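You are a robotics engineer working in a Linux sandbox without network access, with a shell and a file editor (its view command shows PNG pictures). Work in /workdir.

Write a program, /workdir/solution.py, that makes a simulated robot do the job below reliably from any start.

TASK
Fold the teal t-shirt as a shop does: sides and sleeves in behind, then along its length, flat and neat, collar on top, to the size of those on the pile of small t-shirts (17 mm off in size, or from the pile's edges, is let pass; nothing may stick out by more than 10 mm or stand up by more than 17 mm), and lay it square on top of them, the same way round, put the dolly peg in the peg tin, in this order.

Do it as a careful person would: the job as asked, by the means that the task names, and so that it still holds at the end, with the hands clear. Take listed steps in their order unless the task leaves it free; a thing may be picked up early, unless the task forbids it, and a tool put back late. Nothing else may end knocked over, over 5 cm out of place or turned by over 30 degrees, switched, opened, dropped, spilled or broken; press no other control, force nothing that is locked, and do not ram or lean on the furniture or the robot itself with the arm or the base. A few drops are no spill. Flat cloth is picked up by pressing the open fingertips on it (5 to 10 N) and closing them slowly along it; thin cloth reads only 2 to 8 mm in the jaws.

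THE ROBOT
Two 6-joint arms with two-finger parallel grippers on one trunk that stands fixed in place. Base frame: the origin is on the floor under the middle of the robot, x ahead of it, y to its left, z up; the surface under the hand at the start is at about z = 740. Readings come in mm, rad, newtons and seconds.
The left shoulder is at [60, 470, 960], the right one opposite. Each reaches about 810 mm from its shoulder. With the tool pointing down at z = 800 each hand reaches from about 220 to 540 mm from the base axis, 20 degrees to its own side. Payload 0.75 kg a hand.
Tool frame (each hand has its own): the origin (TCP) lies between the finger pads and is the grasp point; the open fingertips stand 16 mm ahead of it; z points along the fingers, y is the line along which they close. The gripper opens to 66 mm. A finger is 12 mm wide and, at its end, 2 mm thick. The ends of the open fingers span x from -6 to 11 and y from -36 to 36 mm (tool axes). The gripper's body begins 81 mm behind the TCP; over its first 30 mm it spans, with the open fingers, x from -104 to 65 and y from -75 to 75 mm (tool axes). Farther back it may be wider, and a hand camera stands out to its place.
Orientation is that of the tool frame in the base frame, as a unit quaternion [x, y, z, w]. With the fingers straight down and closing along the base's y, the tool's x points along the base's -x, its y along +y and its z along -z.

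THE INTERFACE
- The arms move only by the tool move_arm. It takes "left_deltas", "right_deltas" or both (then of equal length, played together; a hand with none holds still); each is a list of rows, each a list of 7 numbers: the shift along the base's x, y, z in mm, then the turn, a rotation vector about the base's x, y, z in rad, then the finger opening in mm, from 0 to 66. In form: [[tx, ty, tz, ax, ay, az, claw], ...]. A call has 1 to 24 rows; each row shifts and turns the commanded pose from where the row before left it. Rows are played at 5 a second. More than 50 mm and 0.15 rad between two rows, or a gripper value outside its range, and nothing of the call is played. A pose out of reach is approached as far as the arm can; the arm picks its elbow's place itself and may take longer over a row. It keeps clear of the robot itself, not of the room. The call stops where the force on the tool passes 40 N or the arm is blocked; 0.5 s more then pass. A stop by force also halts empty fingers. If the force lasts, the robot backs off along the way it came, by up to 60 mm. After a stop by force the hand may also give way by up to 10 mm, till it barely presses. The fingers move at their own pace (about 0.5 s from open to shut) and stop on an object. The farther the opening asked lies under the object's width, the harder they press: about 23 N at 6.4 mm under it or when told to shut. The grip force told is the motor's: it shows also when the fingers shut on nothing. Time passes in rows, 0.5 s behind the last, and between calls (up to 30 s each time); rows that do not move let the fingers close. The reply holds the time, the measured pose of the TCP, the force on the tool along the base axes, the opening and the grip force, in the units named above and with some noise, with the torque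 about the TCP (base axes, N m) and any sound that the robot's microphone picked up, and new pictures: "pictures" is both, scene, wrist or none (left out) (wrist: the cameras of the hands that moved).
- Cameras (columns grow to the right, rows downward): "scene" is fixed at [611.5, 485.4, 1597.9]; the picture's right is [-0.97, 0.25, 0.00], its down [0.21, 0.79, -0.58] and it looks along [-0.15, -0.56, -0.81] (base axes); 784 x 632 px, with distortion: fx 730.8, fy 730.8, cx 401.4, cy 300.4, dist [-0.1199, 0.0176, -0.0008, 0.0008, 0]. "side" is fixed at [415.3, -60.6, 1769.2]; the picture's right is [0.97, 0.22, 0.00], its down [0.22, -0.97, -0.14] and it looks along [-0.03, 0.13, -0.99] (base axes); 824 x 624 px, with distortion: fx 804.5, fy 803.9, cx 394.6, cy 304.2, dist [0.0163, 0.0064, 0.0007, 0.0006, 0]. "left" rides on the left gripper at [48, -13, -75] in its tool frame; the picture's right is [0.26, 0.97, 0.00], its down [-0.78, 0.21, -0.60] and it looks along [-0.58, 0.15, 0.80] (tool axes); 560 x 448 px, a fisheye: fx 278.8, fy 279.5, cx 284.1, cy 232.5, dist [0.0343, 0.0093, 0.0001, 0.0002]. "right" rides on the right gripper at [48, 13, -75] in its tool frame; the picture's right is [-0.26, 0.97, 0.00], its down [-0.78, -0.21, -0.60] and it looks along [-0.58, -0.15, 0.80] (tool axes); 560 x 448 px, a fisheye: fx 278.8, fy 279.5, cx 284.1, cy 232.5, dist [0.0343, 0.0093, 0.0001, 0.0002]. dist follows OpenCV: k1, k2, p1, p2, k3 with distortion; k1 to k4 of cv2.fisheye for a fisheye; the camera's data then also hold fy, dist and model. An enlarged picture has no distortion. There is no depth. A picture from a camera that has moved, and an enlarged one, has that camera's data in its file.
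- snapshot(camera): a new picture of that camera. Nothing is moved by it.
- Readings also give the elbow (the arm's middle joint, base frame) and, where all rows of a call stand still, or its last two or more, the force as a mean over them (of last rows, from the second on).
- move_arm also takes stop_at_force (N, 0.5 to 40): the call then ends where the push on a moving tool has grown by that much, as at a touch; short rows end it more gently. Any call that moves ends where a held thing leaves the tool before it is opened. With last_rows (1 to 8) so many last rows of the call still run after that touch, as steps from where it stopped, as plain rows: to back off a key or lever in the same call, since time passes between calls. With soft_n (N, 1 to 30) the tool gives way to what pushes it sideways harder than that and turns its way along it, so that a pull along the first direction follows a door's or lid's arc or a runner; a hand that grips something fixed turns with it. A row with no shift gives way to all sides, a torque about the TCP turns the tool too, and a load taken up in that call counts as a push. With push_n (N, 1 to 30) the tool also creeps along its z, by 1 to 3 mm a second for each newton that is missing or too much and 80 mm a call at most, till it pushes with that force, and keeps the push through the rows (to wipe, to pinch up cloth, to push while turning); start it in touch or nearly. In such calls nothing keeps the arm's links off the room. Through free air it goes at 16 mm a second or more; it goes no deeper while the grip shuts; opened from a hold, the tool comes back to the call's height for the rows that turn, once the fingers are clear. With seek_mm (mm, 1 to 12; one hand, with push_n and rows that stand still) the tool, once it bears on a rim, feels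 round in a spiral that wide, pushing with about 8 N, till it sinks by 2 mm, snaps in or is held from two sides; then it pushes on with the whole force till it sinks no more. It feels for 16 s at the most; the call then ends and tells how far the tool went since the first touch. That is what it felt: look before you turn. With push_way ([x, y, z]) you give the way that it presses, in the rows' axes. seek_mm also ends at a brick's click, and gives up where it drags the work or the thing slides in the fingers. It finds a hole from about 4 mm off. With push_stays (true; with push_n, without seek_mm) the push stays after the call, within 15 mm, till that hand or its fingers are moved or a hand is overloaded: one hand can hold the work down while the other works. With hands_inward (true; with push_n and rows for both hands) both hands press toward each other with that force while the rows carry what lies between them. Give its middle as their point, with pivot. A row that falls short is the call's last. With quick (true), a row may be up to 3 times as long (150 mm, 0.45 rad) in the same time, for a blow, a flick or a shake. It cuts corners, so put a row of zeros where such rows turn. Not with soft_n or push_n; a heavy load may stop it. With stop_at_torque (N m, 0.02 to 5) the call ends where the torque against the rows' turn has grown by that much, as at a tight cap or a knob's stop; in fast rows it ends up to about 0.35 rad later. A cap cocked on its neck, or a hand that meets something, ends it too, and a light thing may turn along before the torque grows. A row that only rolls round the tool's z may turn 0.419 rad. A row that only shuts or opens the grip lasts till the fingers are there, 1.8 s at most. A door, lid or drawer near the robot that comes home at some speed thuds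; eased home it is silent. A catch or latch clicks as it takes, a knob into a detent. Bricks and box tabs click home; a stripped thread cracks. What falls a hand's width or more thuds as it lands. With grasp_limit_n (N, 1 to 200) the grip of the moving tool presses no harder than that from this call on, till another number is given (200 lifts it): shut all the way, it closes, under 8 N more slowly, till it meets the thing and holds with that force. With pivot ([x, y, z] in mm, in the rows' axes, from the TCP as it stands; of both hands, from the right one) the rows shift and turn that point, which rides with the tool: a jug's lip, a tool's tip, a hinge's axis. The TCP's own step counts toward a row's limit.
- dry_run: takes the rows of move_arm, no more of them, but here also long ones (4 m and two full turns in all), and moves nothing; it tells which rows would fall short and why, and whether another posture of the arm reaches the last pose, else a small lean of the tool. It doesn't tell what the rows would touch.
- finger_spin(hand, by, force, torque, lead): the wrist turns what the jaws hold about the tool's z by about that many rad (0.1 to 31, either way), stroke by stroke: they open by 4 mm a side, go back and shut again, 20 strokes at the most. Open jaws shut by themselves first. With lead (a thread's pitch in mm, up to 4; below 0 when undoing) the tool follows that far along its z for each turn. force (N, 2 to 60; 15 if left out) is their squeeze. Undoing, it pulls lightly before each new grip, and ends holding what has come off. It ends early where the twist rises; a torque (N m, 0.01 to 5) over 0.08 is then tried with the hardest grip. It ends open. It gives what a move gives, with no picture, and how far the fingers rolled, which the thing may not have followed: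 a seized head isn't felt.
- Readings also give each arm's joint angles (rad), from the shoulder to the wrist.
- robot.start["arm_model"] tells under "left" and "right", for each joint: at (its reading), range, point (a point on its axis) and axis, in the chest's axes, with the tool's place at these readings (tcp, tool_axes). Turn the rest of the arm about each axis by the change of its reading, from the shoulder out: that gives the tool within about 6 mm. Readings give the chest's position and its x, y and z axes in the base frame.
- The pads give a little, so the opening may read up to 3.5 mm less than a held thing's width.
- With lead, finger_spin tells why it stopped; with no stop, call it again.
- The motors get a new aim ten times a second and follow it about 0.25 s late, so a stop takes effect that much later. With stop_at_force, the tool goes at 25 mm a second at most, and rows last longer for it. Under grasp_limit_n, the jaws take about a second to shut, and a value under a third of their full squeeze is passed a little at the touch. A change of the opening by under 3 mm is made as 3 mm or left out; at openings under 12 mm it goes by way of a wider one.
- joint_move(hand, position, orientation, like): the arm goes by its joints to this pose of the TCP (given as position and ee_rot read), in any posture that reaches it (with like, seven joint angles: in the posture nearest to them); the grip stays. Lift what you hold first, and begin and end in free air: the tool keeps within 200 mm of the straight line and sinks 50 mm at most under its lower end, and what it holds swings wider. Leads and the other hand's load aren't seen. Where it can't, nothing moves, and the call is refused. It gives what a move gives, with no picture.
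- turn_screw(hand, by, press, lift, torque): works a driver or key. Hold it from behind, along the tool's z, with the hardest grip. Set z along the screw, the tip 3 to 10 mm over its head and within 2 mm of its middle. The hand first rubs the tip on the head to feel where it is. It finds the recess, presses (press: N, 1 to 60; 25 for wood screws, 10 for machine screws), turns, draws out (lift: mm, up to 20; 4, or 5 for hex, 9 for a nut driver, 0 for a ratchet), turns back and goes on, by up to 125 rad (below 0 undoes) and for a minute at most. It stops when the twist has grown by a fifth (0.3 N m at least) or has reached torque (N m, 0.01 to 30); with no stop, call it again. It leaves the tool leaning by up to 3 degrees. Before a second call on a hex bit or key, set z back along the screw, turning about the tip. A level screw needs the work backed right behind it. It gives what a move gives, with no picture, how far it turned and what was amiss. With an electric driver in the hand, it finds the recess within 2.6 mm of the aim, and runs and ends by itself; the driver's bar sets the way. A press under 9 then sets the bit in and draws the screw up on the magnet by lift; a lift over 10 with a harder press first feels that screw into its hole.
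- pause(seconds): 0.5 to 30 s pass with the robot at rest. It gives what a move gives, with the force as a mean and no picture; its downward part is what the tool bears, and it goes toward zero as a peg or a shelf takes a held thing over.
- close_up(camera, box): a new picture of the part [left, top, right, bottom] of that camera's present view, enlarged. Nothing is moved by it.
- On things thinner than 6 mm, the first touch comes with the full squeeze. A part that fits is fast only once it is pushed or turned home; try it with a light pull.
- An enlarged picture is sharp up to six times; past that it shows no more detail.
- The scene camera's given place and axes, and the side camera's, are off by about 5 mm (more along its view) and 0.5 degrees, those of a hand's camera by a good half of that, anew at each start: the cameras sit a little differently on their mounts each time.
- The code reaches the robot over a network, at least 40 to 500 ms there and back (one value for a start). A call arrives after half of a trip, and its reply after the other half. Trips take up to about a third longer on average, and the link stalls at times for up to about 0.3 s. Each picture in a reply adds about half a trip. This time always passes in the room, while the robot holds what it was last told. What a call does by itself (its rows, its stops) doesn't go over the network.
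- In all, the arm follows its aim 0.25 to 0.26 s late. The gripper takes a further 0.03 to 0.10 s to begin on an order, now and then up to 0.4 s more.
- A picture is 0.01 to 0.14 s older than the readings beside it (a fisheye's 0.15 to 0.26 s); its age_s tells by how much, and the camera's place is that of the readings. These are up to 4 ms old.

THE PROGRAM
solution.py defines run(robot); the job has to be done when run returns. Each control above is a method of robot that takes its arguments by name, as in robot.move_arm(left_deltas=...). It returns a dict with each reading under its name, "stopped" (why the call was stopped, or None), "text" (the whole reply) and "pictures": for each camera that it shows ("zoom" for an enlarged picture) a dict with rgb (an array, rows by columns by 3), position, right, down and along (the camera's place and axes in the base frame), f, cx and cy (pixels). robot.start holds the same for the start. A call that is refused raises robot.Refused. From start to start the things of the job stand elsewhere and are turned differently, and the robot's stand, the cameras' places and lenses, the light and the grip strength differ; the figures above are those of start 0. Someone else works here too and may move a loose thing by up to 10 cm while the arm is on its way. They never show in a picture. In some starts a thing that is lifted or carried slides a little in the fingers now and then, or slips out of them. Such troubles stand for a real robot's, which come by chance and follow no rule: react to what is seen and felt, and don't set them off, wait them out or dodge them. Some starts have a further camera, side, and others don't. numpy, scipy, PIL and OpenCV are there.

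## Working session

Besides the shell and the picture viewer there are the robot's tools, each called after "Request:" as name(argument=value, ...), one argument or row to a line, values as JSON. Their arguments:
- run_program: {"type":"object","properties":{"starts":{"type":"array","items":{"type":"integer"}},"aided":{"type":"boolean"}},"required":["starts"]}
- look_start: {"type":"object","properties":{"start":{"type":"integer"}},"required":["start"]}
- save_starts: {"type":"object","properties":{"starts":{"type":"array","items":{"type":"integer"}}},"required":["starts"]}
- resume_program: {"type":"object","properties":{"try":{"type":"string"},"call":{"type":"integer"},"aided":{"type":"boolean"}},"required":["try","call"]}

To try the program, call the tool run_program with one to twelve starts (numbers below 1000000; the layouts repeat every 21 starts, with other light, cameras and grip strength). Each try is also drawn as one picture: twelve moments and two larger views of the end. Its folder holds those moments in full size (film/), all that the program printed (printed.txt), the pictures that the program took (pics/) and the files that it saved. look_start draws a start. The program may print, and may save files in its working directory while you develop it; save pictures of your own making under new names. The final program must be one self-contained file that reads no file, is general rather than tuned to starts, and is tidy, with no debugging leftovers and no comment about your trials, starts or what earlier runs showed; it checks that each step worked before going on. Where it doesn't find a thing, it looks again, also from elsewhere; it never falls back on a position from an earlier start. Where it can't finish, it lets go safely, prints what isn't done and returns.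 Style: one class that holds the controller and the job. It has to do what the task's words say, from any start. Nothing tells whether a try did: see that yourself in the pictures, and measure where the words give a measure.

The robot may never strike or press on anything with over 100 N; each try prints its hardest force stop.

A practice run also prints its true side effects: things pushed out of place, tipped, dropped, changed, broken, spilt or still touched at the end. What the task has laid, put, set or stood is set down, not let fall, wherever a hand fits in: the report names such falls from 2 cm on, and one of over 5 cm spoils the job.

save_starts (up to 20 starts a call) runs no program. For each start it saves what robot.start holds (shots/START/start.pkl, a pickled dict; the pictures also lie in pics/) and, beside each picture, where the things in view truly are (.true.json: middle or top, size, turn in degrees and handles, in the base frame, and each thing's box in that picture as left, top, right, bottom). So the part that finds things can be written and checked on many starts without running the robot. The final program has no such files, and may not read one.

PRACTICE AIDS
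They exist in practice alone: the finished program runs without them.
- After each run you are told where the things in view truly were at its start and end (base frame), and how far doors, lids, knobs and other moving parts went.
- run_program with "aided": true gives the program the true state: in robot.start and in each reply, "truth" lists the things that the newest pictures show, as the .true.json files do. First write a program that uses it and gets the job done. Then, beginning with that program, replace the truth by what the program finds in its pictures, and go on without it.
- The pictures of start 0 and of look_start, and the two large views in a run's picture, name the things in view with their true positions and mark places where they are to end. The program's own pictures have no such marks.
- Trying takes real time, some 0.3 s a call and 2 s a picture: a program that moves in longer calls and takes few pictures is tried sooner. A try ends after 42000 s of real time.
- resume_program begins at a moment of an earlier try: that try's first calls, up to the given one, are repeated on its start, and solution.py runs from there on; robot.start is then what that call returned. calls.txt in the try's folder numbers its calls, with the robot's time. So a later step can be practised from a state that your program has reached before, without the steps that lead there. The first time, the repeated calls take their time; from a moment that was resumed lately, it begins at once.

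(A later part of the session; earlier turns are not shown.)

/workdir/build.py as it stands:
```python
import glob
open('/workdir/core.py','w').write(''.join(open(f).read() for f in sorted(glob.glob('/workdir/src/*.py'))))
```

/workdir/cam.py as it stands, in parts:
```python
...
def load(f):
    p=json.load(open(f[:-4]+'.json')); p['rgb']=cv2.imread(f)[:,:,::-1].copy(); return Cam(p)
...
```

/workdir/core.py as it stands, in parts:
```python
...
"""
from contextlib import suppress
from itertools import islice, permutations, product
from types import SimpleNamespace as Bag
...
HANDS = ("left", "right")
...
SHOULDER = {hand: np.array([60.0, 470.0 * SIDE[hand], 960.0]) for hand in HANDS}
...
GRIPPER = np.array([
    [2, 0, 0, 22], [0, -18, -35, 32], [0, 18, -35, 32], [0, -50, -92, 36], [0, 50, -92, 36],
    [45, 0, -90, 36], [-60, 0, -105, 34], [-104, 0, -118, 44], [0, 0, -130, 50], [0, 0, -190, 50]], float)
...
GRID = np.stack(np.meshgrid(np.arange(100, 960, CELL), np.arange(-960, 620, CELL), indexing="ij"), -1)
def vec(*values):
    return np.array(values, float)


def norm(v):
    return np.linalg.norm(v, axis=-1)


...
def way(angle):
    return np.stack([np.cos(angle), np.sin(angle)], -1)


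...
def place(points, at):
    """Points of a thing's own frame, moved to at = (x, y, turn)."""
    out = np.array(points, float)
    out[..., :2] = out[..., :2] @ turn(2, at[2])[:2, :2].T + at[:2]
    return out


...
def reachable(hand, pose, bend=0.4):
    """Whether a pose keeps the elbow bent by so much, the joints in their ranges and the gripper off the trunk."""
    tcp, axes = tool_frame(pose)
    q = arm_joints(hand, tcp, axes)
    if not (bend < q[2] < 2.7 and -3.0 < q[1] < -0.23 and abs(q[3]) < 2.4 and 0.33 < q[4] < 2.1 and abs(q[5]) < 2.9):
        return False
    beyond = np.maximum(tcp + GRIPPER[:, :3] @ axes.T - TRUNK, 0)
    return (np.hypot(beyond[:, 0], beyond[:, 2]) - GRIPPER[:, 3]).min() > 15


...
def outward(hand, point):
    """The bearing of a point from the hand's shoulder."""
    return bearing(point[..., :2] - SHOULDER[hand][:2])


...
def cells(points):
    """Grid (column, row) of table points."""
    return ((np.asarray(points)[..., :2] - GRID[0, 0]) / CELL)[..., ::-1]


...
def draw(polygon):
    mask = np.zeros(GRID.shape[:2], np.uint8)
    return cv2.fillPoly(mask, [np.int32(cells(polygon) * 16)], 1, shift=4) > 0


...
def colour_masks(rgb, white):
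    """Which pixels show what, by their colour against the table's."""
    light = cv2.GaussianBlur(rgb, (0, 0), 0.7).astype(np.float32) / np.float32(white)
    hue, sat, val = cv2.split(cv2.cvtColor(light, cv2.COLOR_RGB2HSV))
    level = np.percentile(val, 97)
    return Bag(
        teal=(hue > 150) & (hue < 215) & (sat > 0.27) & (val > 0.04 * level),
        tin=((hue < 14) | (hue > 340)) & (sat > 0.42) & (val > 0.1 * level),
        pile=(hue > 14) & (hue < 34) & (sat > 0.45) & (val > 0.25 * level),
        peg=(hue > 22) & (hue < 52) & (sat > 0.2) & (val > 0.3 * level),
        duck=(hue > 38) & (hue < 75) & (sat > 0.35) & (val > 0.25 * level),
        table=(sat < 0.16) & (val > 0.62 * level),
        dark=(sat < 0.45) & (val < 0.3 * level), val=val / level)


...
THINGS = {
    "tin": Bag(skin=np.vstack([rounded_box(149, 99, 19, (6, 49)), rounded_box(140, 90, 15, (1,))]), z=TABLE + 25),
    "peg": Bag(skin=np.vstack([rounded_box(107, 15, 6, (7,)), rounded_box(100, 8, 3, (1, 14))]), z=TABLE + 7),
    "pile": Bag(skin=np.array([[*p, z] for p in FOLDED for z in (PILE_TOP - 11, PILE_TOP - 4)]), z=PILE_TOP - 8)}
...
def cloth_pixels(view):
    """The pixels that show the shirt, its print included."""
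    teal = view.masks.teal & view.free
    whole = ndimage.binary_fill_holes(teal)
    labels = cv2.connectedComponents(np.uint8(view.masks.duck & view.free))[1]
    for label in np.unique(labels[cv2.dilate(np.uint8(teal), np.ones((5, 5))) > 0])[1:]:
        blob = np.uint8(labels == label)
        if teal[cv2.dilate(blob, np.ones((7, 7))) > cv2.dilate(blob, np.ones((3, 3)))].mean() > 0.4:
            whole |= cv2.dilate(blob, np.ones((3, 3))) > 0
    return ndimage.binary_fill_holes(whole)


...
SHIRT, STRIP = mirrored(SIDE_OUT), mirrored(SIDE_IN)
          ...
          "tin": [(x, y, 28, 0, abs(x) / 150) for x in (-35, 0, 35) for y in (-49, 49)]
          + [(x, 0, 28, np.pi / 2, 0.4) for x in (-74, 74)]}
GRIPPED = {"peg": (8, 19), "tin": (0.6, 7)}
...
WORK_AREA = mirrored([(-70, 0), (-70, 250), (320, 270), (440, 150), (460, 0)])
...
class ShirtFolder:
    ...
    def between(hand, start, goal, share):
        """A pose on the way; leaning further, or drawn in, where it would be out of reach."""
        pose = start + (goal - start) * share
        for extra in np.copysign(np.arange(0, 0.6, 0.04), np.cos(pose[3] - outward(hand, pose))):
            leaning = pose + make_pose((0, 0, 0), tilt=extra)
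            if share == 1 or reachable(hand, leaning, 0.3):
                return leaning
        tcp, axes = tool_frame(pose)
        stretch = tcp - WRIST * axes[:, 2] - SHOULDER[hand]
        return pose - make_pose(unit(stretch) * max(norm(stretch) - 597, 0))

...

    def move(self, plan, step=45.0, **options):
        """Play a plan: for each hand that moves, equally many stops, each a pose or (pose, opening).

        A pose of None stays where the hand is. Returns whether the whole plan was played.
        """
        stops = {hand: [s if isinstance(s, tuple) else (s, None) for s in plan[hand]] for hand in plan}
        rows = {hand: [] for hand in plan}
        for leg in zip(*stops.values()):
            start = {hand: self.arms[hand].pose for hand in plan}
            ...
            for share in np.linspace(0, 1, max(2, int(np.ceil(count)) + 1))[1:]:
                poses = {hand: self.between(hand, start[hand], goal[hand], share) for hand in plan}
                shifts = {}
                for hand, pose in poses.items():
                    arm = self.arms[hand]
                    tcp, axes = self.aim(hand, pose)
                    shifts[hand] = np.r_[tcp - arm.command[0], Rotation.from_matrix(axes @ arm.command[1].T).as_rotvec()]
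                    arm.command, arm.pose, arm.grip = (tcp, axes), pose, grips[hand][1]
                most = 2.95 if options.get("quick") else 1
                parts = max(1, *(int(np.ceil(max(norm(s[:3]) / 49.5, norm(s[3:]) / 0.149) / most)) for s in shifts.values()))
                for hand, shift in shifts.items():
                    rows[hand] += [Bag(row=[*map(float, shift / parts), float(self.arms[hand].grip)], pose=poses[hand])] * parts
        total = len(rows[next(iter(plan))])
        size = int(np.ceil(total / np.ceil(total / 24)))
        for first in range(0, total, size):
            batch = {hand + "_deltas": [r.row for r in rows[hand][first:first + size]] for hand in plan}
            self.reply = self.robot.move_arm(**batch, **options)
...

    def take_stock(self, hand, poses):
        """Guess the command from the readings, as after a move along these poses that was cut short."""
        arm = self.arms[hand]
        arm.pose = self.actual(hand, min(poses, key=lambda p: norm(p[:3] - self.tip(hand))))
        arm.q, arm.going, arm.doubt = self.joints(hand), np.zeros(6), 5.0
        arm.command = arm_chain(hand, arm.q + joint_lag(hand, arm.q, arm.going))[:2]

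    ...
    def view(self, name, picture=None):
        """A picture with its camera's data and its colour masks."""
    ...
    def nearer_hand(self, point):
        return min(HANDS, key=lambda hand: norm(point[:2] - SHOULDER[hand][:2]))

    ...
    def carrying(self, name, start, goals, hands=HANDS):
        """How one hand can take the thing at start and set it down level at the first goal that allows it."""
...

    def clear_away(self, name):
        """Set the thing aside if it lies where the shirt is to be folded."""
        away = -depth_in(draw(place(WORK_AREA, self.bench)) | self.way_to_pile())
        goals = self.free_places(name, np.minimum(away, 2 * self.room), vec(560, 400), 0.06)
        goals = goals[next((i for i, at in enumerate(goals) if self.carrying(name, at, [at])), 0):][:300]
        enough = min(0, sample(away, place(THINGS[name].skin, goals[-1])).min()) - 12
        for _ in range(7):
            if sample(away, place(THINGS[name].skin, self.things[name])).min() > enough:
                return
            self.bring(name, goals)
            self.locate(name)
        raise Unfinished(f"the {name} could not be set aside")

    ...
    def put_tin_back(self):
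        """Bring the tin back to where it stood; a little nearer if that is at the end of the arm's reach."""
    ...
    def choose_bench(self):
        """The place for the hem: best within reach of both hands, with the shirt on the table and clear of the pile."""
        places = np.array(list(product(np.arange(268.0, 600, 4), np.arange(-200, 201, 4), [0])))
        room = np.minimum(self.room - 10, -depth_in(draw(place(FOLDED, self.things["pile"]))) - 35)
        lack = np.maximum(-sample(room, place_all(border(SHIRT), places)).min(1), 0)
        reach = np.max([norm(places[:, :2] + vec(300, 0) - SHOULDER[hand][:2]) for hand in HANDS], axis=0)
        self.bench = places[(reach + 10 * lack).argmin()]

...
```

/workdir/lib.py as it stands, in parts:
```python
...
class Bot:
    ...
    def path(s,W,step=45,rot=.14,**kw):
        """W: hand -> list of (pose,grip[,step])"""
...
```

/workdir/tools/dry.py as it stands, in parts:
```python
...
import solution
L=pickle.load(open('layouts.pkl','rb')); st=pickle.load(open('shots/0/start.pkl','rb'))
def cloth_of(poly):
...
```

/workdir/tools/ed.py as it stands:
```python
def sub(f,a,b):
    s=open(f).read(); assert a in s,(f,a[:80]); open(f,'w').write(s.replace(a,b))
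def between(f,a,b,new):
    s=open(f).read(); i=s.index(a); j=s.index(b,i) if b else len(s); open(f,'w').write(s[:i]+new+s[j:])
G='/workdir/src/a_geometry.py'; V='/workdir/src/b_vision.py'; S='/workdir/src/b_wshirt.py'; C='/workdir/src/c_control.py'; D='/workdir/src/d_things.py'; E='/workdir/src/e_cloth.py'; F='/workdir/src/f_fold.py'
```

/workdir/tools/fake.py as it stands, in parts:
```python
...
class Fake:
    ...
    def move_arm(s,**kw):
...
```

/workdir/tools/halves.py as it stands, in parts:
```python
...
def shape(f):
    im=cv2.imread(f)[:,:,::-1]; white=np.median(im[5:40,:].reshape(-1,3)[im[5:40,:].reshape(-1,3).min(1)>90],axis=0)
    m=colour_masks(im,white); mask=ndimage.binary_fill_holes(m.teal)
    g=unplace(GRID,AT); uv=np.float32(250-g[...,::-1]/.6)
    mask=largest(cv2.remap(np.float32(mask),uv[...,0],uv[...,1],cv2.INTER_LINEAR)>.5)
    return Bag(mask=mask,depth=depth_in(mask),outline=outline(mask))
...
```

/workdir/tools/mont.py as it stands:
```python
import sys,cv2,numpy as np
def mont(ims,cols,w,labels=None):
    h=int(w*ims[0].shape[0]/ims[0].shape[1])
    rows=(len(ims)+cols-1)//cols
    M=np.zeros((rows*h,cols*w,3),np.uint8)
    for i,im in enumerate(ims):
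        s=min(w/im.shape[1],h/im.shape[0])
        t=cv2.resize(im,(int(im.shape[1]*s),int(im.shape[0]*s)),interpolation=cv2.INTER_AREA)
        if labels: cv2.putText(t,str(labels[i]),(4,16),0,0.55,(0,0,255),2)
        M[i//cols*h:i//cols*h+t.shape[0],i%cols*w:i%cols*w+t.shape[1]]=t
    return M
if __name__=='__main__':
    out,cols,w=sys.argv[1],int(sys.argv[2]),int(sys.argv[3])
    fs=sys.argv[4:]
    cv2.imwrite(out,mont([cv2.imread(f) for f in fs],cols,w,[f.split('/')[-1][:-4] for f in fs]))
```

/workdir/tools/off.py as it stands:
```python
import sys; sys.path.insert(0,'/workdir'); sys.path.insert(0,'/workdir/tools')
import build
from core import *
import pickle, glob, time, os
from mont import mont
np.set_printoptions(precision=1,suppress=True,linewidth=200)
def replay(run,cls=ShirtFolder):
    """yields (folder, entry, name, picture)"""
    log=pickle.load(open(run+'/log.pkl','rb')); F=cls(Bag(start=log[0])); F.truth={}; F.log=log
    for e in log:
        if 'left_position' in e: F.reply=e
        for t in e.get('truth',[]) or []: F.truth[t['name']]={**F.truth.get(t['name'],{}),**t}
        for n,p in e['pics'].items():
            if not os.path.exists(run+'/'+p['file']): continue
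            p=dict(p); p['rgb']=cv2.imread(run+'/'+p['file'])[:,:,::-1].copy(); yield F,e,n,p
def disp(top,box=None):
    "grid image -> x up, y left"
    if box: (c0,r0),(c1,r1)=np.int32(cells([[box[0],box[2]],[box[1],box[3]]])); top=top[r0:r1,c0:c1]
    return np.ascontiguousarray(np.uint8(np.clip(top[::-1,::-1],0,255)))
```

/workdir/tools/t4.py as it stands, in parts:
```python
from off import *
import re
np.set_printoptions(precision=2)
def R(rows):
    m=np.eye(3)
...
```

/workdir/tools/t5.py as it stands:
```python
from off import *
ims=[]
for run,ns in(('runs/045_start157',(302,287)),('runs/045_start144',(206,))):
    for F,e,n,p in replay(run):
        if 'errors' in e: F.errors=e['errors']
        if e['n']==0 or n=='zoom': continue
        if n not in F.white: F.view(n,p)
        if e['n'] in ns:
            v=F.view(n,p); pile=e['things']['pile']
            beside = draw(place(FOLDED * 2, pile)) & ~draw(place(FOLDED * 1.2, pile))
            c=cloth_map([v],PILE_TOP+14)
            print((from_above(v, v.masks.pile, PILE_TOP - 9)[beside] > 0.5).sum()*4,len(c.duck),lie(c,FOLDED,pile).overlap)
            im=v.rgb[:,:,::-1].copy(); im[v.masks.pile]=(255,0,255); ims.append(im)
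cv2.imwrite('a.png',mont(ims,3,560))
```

View /workdir/a.png

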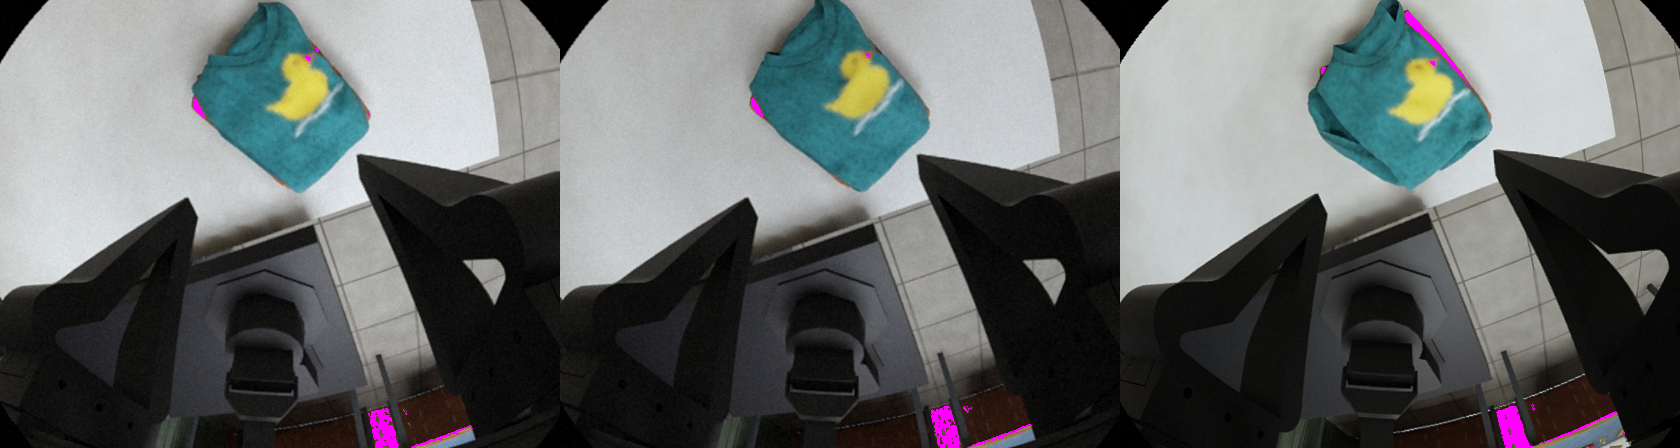

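```bash
cd /workdir; cp -r src src_old45; cat > /tmp/e5.py <<'EOF'
import sys; sys.path.insert(0,'/workdir/tools')
from ed import *
sub(V,'''        table=(sat < 0.16) & (val > 0.62 * level),
''','''        ink=(hue > 38) & (hue <= 150) & (sat > 0.27) & (val > 0.25 * level),
''')
sub(V,'labels = cv2.connectedComponents(np.uint8(view.masks.duck & view.free))[1]','labels = cv2.connectedComponents(np.uint8(view.masks.ink & view.free))[1]')
sub(G,'- GRIPPER[:, 3]).min() > 15','- GRIPPER[:, 3]).min() > 25')
sub(G,'0.33 < q[4] < 2.1 and','0.33 < q[4] < 2.06 and')
sub(G,'from contextlib import suppress\n','import re\nfrom contextlib import suppress\n')
sub(F,'np.arange(268.0, 600, 4)','np.arange(280.0, 600, 4)')
sub(C,'''        """A pose on the way; leaning further, or drawn in, where it would be out of reach."""
        pose = start + (goal - start) * share
        for extra in np.copysign(np.arange(0, 0.6, 0.04), np.cos(pose[3] - outward(hand, pose))):
''','''        """A pose on the way; leaning otherwise, or drawn in, where it would be out of reach."""
        pose = start + (goal - start) * share
        for extra in sorted(np.arange(-6, 15) * np.copysign(0.04, np.cos(pose[3] - outward(hand, pose))), key=abs):
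''')
between(C,'''                most = 2.95''','''    def take_stock''','''                parts = max(1, *(int(np.ceil(max(norm(s[:3]) / 49.5, norm(s[3:]) / 0.149))) for s in shifts.values()))
                for hand, shift in shifts.items():
                    arm = Bag(**vars(self.arms[hand]))
                    rows[hand] += [Bag(deltas=[*map(float, shift / parts), float(arm.grip)], arm=arm, whole=parts == 1)] * parts
        total = len(rows[next(iter(plan))])
        size = int(np.ceil(total / np.ceil(total / 24)))
        return all(self.play({hand: rows[hand][first:first + size] for hand in plan}) for first in range(0, total, size))

    def play(self, rows):
        """Send one call's rows. Returns whether all were played; if not, keeps track of where they ended."""
        self.reply = self.robot.move_arm(**{hand + "_deltas": [row.deltas for row in rows[hand]] for hand in rows})
        cut = re.search(r"out of reach.*?row (\\d+)", self.reply["text"])
        if not (self.reply["stopped"] or "out of reach" in self.reply["text"]):
            return True
        for hand in rows:
            last = rows[hand][:int(cut[1])][-1] if cut and not self.reply["stopped"] else None
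            short = re.search(hand + r" hand out of reach(?:.*short by ([\\d.]+) mm and ([\\d.]+) rad)?", self.reply["text"])
            if last and last.whole and (not short or (short[1] and float(short[1]) <= 8 and float(short[2]) < 0.04)):
                self.arms[hand] = Bag(**{**vars(last.arm), "doubt": 5.0})
            else:
                self.take_stock(hand, [row.arm.pose for row in rows[hand]])
        return False

''')
sub(C,'def move(self, plan, step=45.0, **options):','def move(self, plan, step=45.0):')
sub(C,'''          + [(x, 0, 28, np.pi / 2, 0.4) for x in (-74, 74)]}''','''          + [(x, y, 28, np.pi / 2, 0.4 + abs(y) / 100) for x in (-74, 74) for y in (-22, 0, 22)]}''')
sub(D,'''        goals = goals[next((i for i, at in enumerate(goals) if self.carrying(name, at, [at])), 0):][:300]
''','''        goals = list(islice((at for at in goals if self.well_in_reach(name, at)), 200)) or goals
''')
sub(D,'''    def clear_away(''','''    def well_in_reach(self, name, at):
        """Whether the thing could be taken up again from this place, even if it were pushed a little farther."""
        hand = self.nearer_hand(at)
        pushed = at + vec(*(35 * way(outward(hand, at))), 0)
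        return self.carrying(name, pushed, [pushed], [hand]) is not None

    def clear_away(''')
EOF
python /tmp/e5.py; grep -n "masks.table\|m\.table\|options" src/*.py | grep -v pose_options; python build.py; python tools/t5.py
cat > tools/t3.py <<'EOF'
from off import *
L=pickle.load(open('layouts.pkl','rb')); st=pickle.load(open('shots/0/start.pkl','rb'))
ims=[]
class Z(ShirtFolder):
    def locate(s,n,h=None): return s.things[n]
    def carry(s,n,g,r=0): s.homes.setdefault(n,s.things[n]); s.things[n]=g.goal; s.log.append(f'{n} {g.hand[0]} t{g.tilt:.1f} {g.goal[:2].round()} d={norm(g.goal[:2]-SHOULDER[g.hand][:2]):.0f}'); return True
for k,l in L.items():
    F=Z(Bag(start=st)); F.things=dict(l.things); F.room=l.room; F.cloth=l.cloth; F.choose_bench(); F.log=[]; t=time.time()
    for n in('tin','peg'): F.clear_away(n)
    im=np.zeros((*GRID.shape[:2],3),np.uint8); im[l.room>0]=200; im[l.cloth.mask]=(150,150,0)
    for n,at in F.things.items(): im[draw(cv2.convexHull(np.float32(place(THINGS[n].skin,at)[:,:2]))[:,0])]=(0,100,230)
    t=time.time()-t; F.put_tin_back(); print(k,f'{t:.0f}s',F.log)
    cv2.polylines(im,[np.int32(cells(place(SHIRT,F.bench)))],True,(255,0,0),2); cv2.polylines(im,[np.int32(cells(place(WORK_AREA,F.bench)))],True,(255,0,255),1)
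    for h in HANDS: cv2.circle(im,np.int32(cells(SHOULDER[h])).tolist(),360,(0,150,0),1)
    im=cv2.resize(disp(im),(395,215),interpolation=cv2.INTER_AREA); cv2.putText(im,str(k),(3,14),0,.5,(0,0,255),1); ims.append(im)
cv2.imwrite('a.png',mont(ims,5,395))
EOF
rm -f a.png; python tools/t3.py
```

```text
src/a_geometry.py:228:        for choice in sorted(product(*options), key=lambda choice: sum(option.cost for option in choice)):
0 928 0.8948545861297539
0 970 0.8845507976490344
0 934 0.8861448304730013
0 11s ['tin l t0.7 [760. 300.] d=720', 'peg l t0.0 [540. 360.] d=492', 'tin l t0.5 [650. 130.] d=681']
1 14s ['tin r t0.7 [ 760. -300.] d=720', 'peg r t0.4 [ 720. -480.] d=660', 'tin r t0.7 [543. -46.] d=642']
2 16s ['tin r t0.6 [ 760. -300.] d=720', 'peg l t0.5 [700. 260.] d=674', 'tin r t0.6 [474. -37.] d=599']
3 21s ['tin r t0.6 [ 660. -860.] d=716', 'peg r t0.1 [ 340. -740.] d=389', 'tin r t0.6 [483. 105.] d=713']
4 13s ['tin l t0.5 [760. 300.] d=720', 'peg l t0.4 [540. 340.] d=497', 'tin l t0.5 [405. 161.] d=464']
5 14s ['tin l t0.5 [760. 300.] d=720', 'peg l t0.0 [540. 340.] d=497', 'tin l t0.5 [475. 114.] d=546']
6 10s ['tin l t0.6 [680. 340.] d=633', 'peg l t0.0 [460. 400.] d=406', 'tin l t0.4 [638. 113.] d=680']
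7 9s ['tin l t0.0 [560. 400.] d=505', 'peg l t0.0 [380. 400.] d=328', 'tin l t0.0 [585. 202.] d=590']
8 13s ['tin l t0.7 [760. 280.] d=725', 'peg l t0.0 [520. 340.] d=478', 'tin l t0.7 [552. 131.] d=598']
9 32s ['tin l t0.7 [760. 260.] d=731', 'peg l t0.0 [440. 320.] d=409', 'tin l t0.7 [565.  56.] d=653']
10 11s ['tin l t0.4 [760. 320.] d=716', 'peg l t0.0 [520. 360.] d=473', 'tin l t0.4 [545.  60.] d=635']
11 27s ['tin l t0.5 [760. 280.] d=725', 'peg l t0.0 [540. 320.] d=503', 'tin l t0.5 [490.  85.] d=577']
12 8s ['tin l t0.0 [560. 400.] d=505', 'peg l t0.0 [380. 400.] d=328', 'tin l t0.0 [579. 231.] d=571']
13 8s ['tin l t0.0 [560. 480.] d=500', 'peg r t0.3 [300.  60.] d=582', 'peg l t0.0 [380. 460.] d=320', 'tin l t0.0 [290. 257.] d=314']
14 21s ['tin l t0.7 [760. 280.] d=725', 'peg l t0.3 [480. 320.] d=446', 'tin l t0.7 [474.   8.] d=620']
15 10s ['tin l t0.2 [680. 340.] d=633', 'peg l t0.0 [460. 400.] d=406', 'tin l t0.2 [565. 150.] d=598']
16 22s ['tin r t0.7 [ 780. -420.] d=722', 'peg l t0.5 [700. 260.] d=674', 'tin r t0.7 [560.  17.] d=698']
17 11s ['tin l t0.7 [760. 280.] d=725', 'peg l t0.0 [520. 320.] d=484', 'tin l t0.7 [553.  51.] d=647']
18 11s ['tin l t0.8 [760. 300.] d=720', 'peg l t0.0 [540. 360.] d=492', 'tin l t0.5 [380.  80.] d=504', 'tin l t0.0 [429. 152.] d=488']
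19 9s ['tin l t0.0 [680. 340.] d=633', 'peg l t0.0 [460. 400.] d=406', 'tin l t0.0 [503. 176.] d=531']
20 12s ['tin r t0.6 [ 760. -300.] d=720', 'peg l t0.5 [700. 280.] d=668', 'tin r t0.6 [ 595. -131.] d=633']
```

View /workdir/a.png

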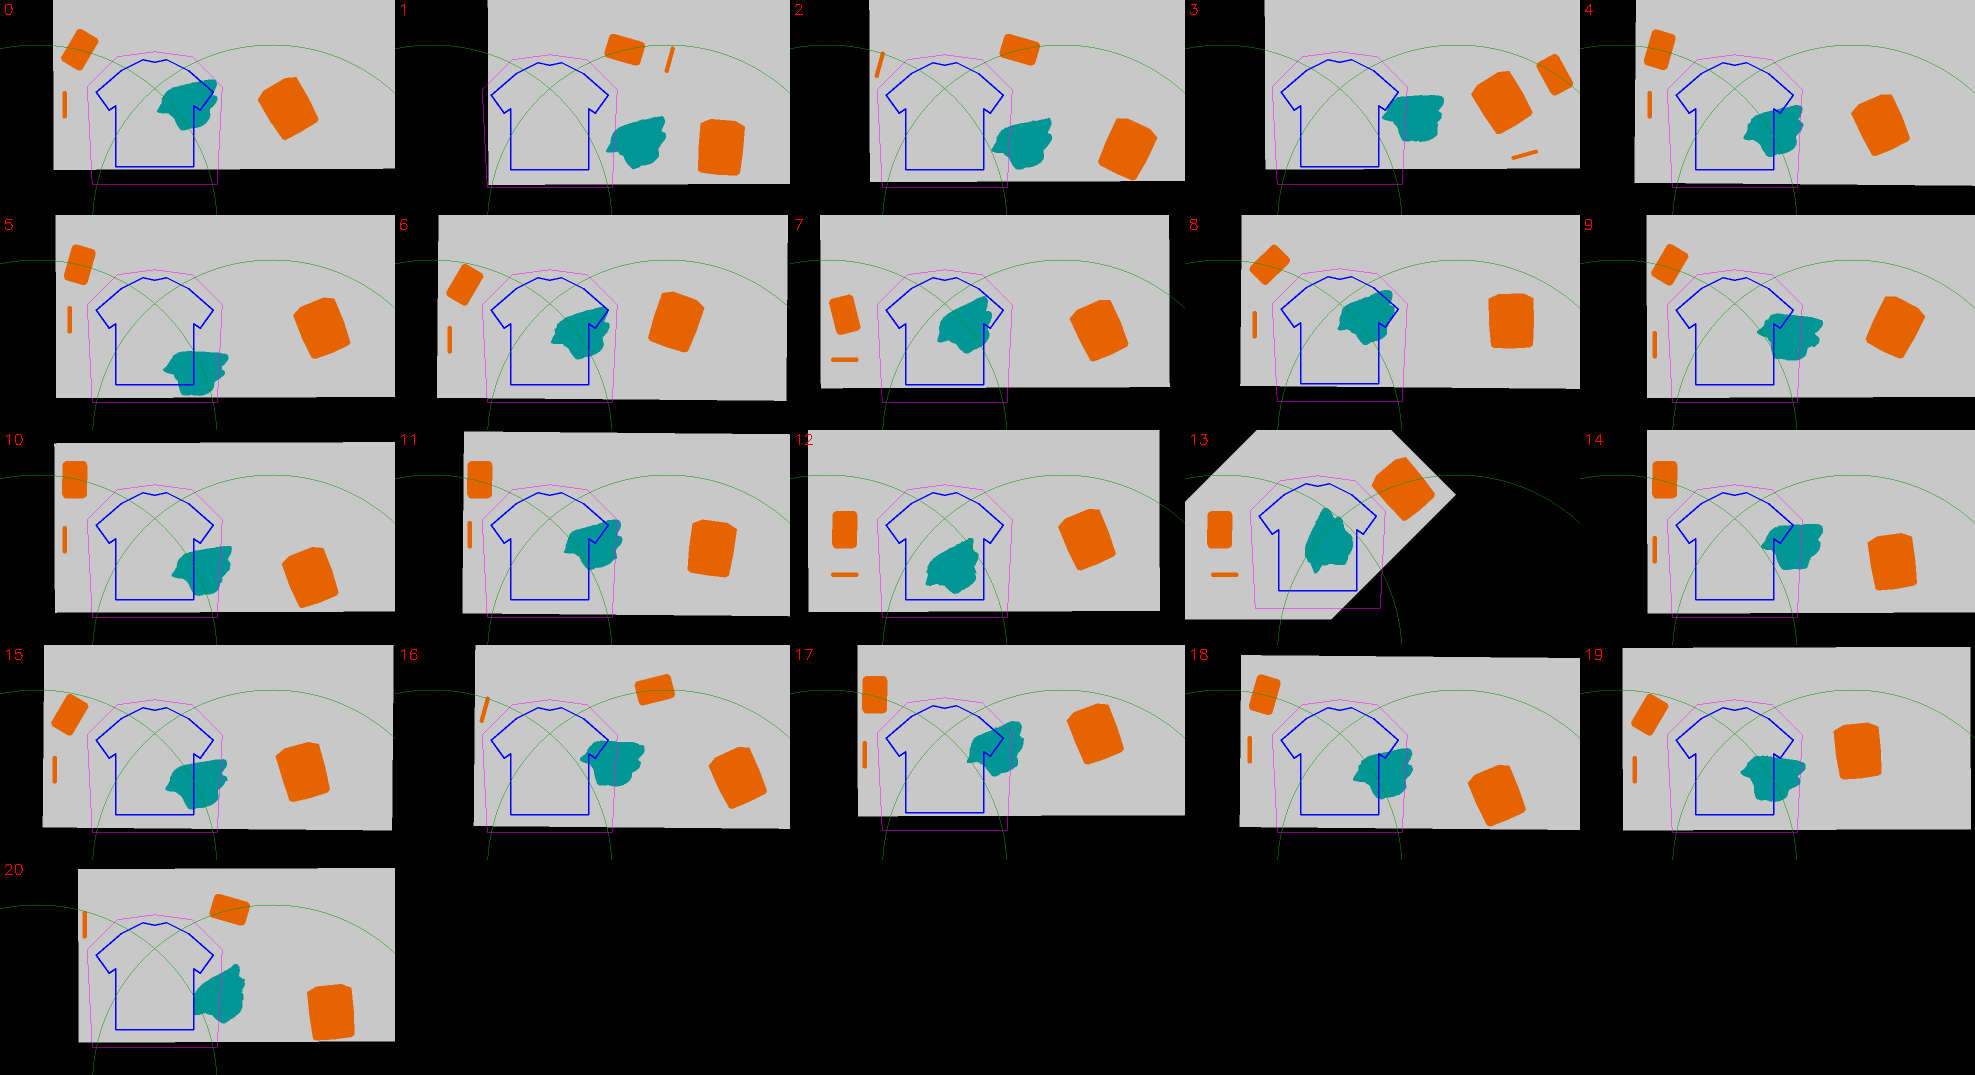

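```bash
cd /workdir; ls; cat build.py; python build.py; wc -l core.py src/*; cat wrapper.py
```

```text
__pycache__
a.png
b.png
build.py
cam.py
core.py
dev.py
exp.py
layouts.pkl
lib.py
pics
runs
shots
solution.py
src
src_old13
src_old27
src_old28
src_old39
src_old41
src_old42
src_old44
src_old45
start0
tools
view
wrapper.py
xf.py
xs.py
import glob
open('/workdir/core.py','w').write(''.join(open(f).read() for f in sorted(glob.glob('/workdir/src/*.py'))))
  1613 core.py
   233 src/a_geometry.py
   224 src/b_vision.py
   102 src/b_wshirt.py
   240 src/c_control.py
   253 src/d_things.py
   281 src/e_cloth.py
   280 src/f_fold.py
  3226 total
import sys; sys.path.insert(0,'/workdir')
from exp import *
core.LAY_ATTEMPTS=2
T0=time.time()
_once=X.spread_once
def once(s,fit):
    if time.time()-T0>6600: raise Unfinished('dev time limit')
    return _once(s,fit)
X.spread_once=once
def job(F):
    F.survey(); F.attempt(F.fold_and_stack)
    inspect(F,'end',vec(*F.things['pile'][:2],815))
    for s in(F.put_tin_back,F.put_peg_in_tin): F.attempt(s)
    F.stand_clear()
def run(robot): launch(robot,X,job)
```

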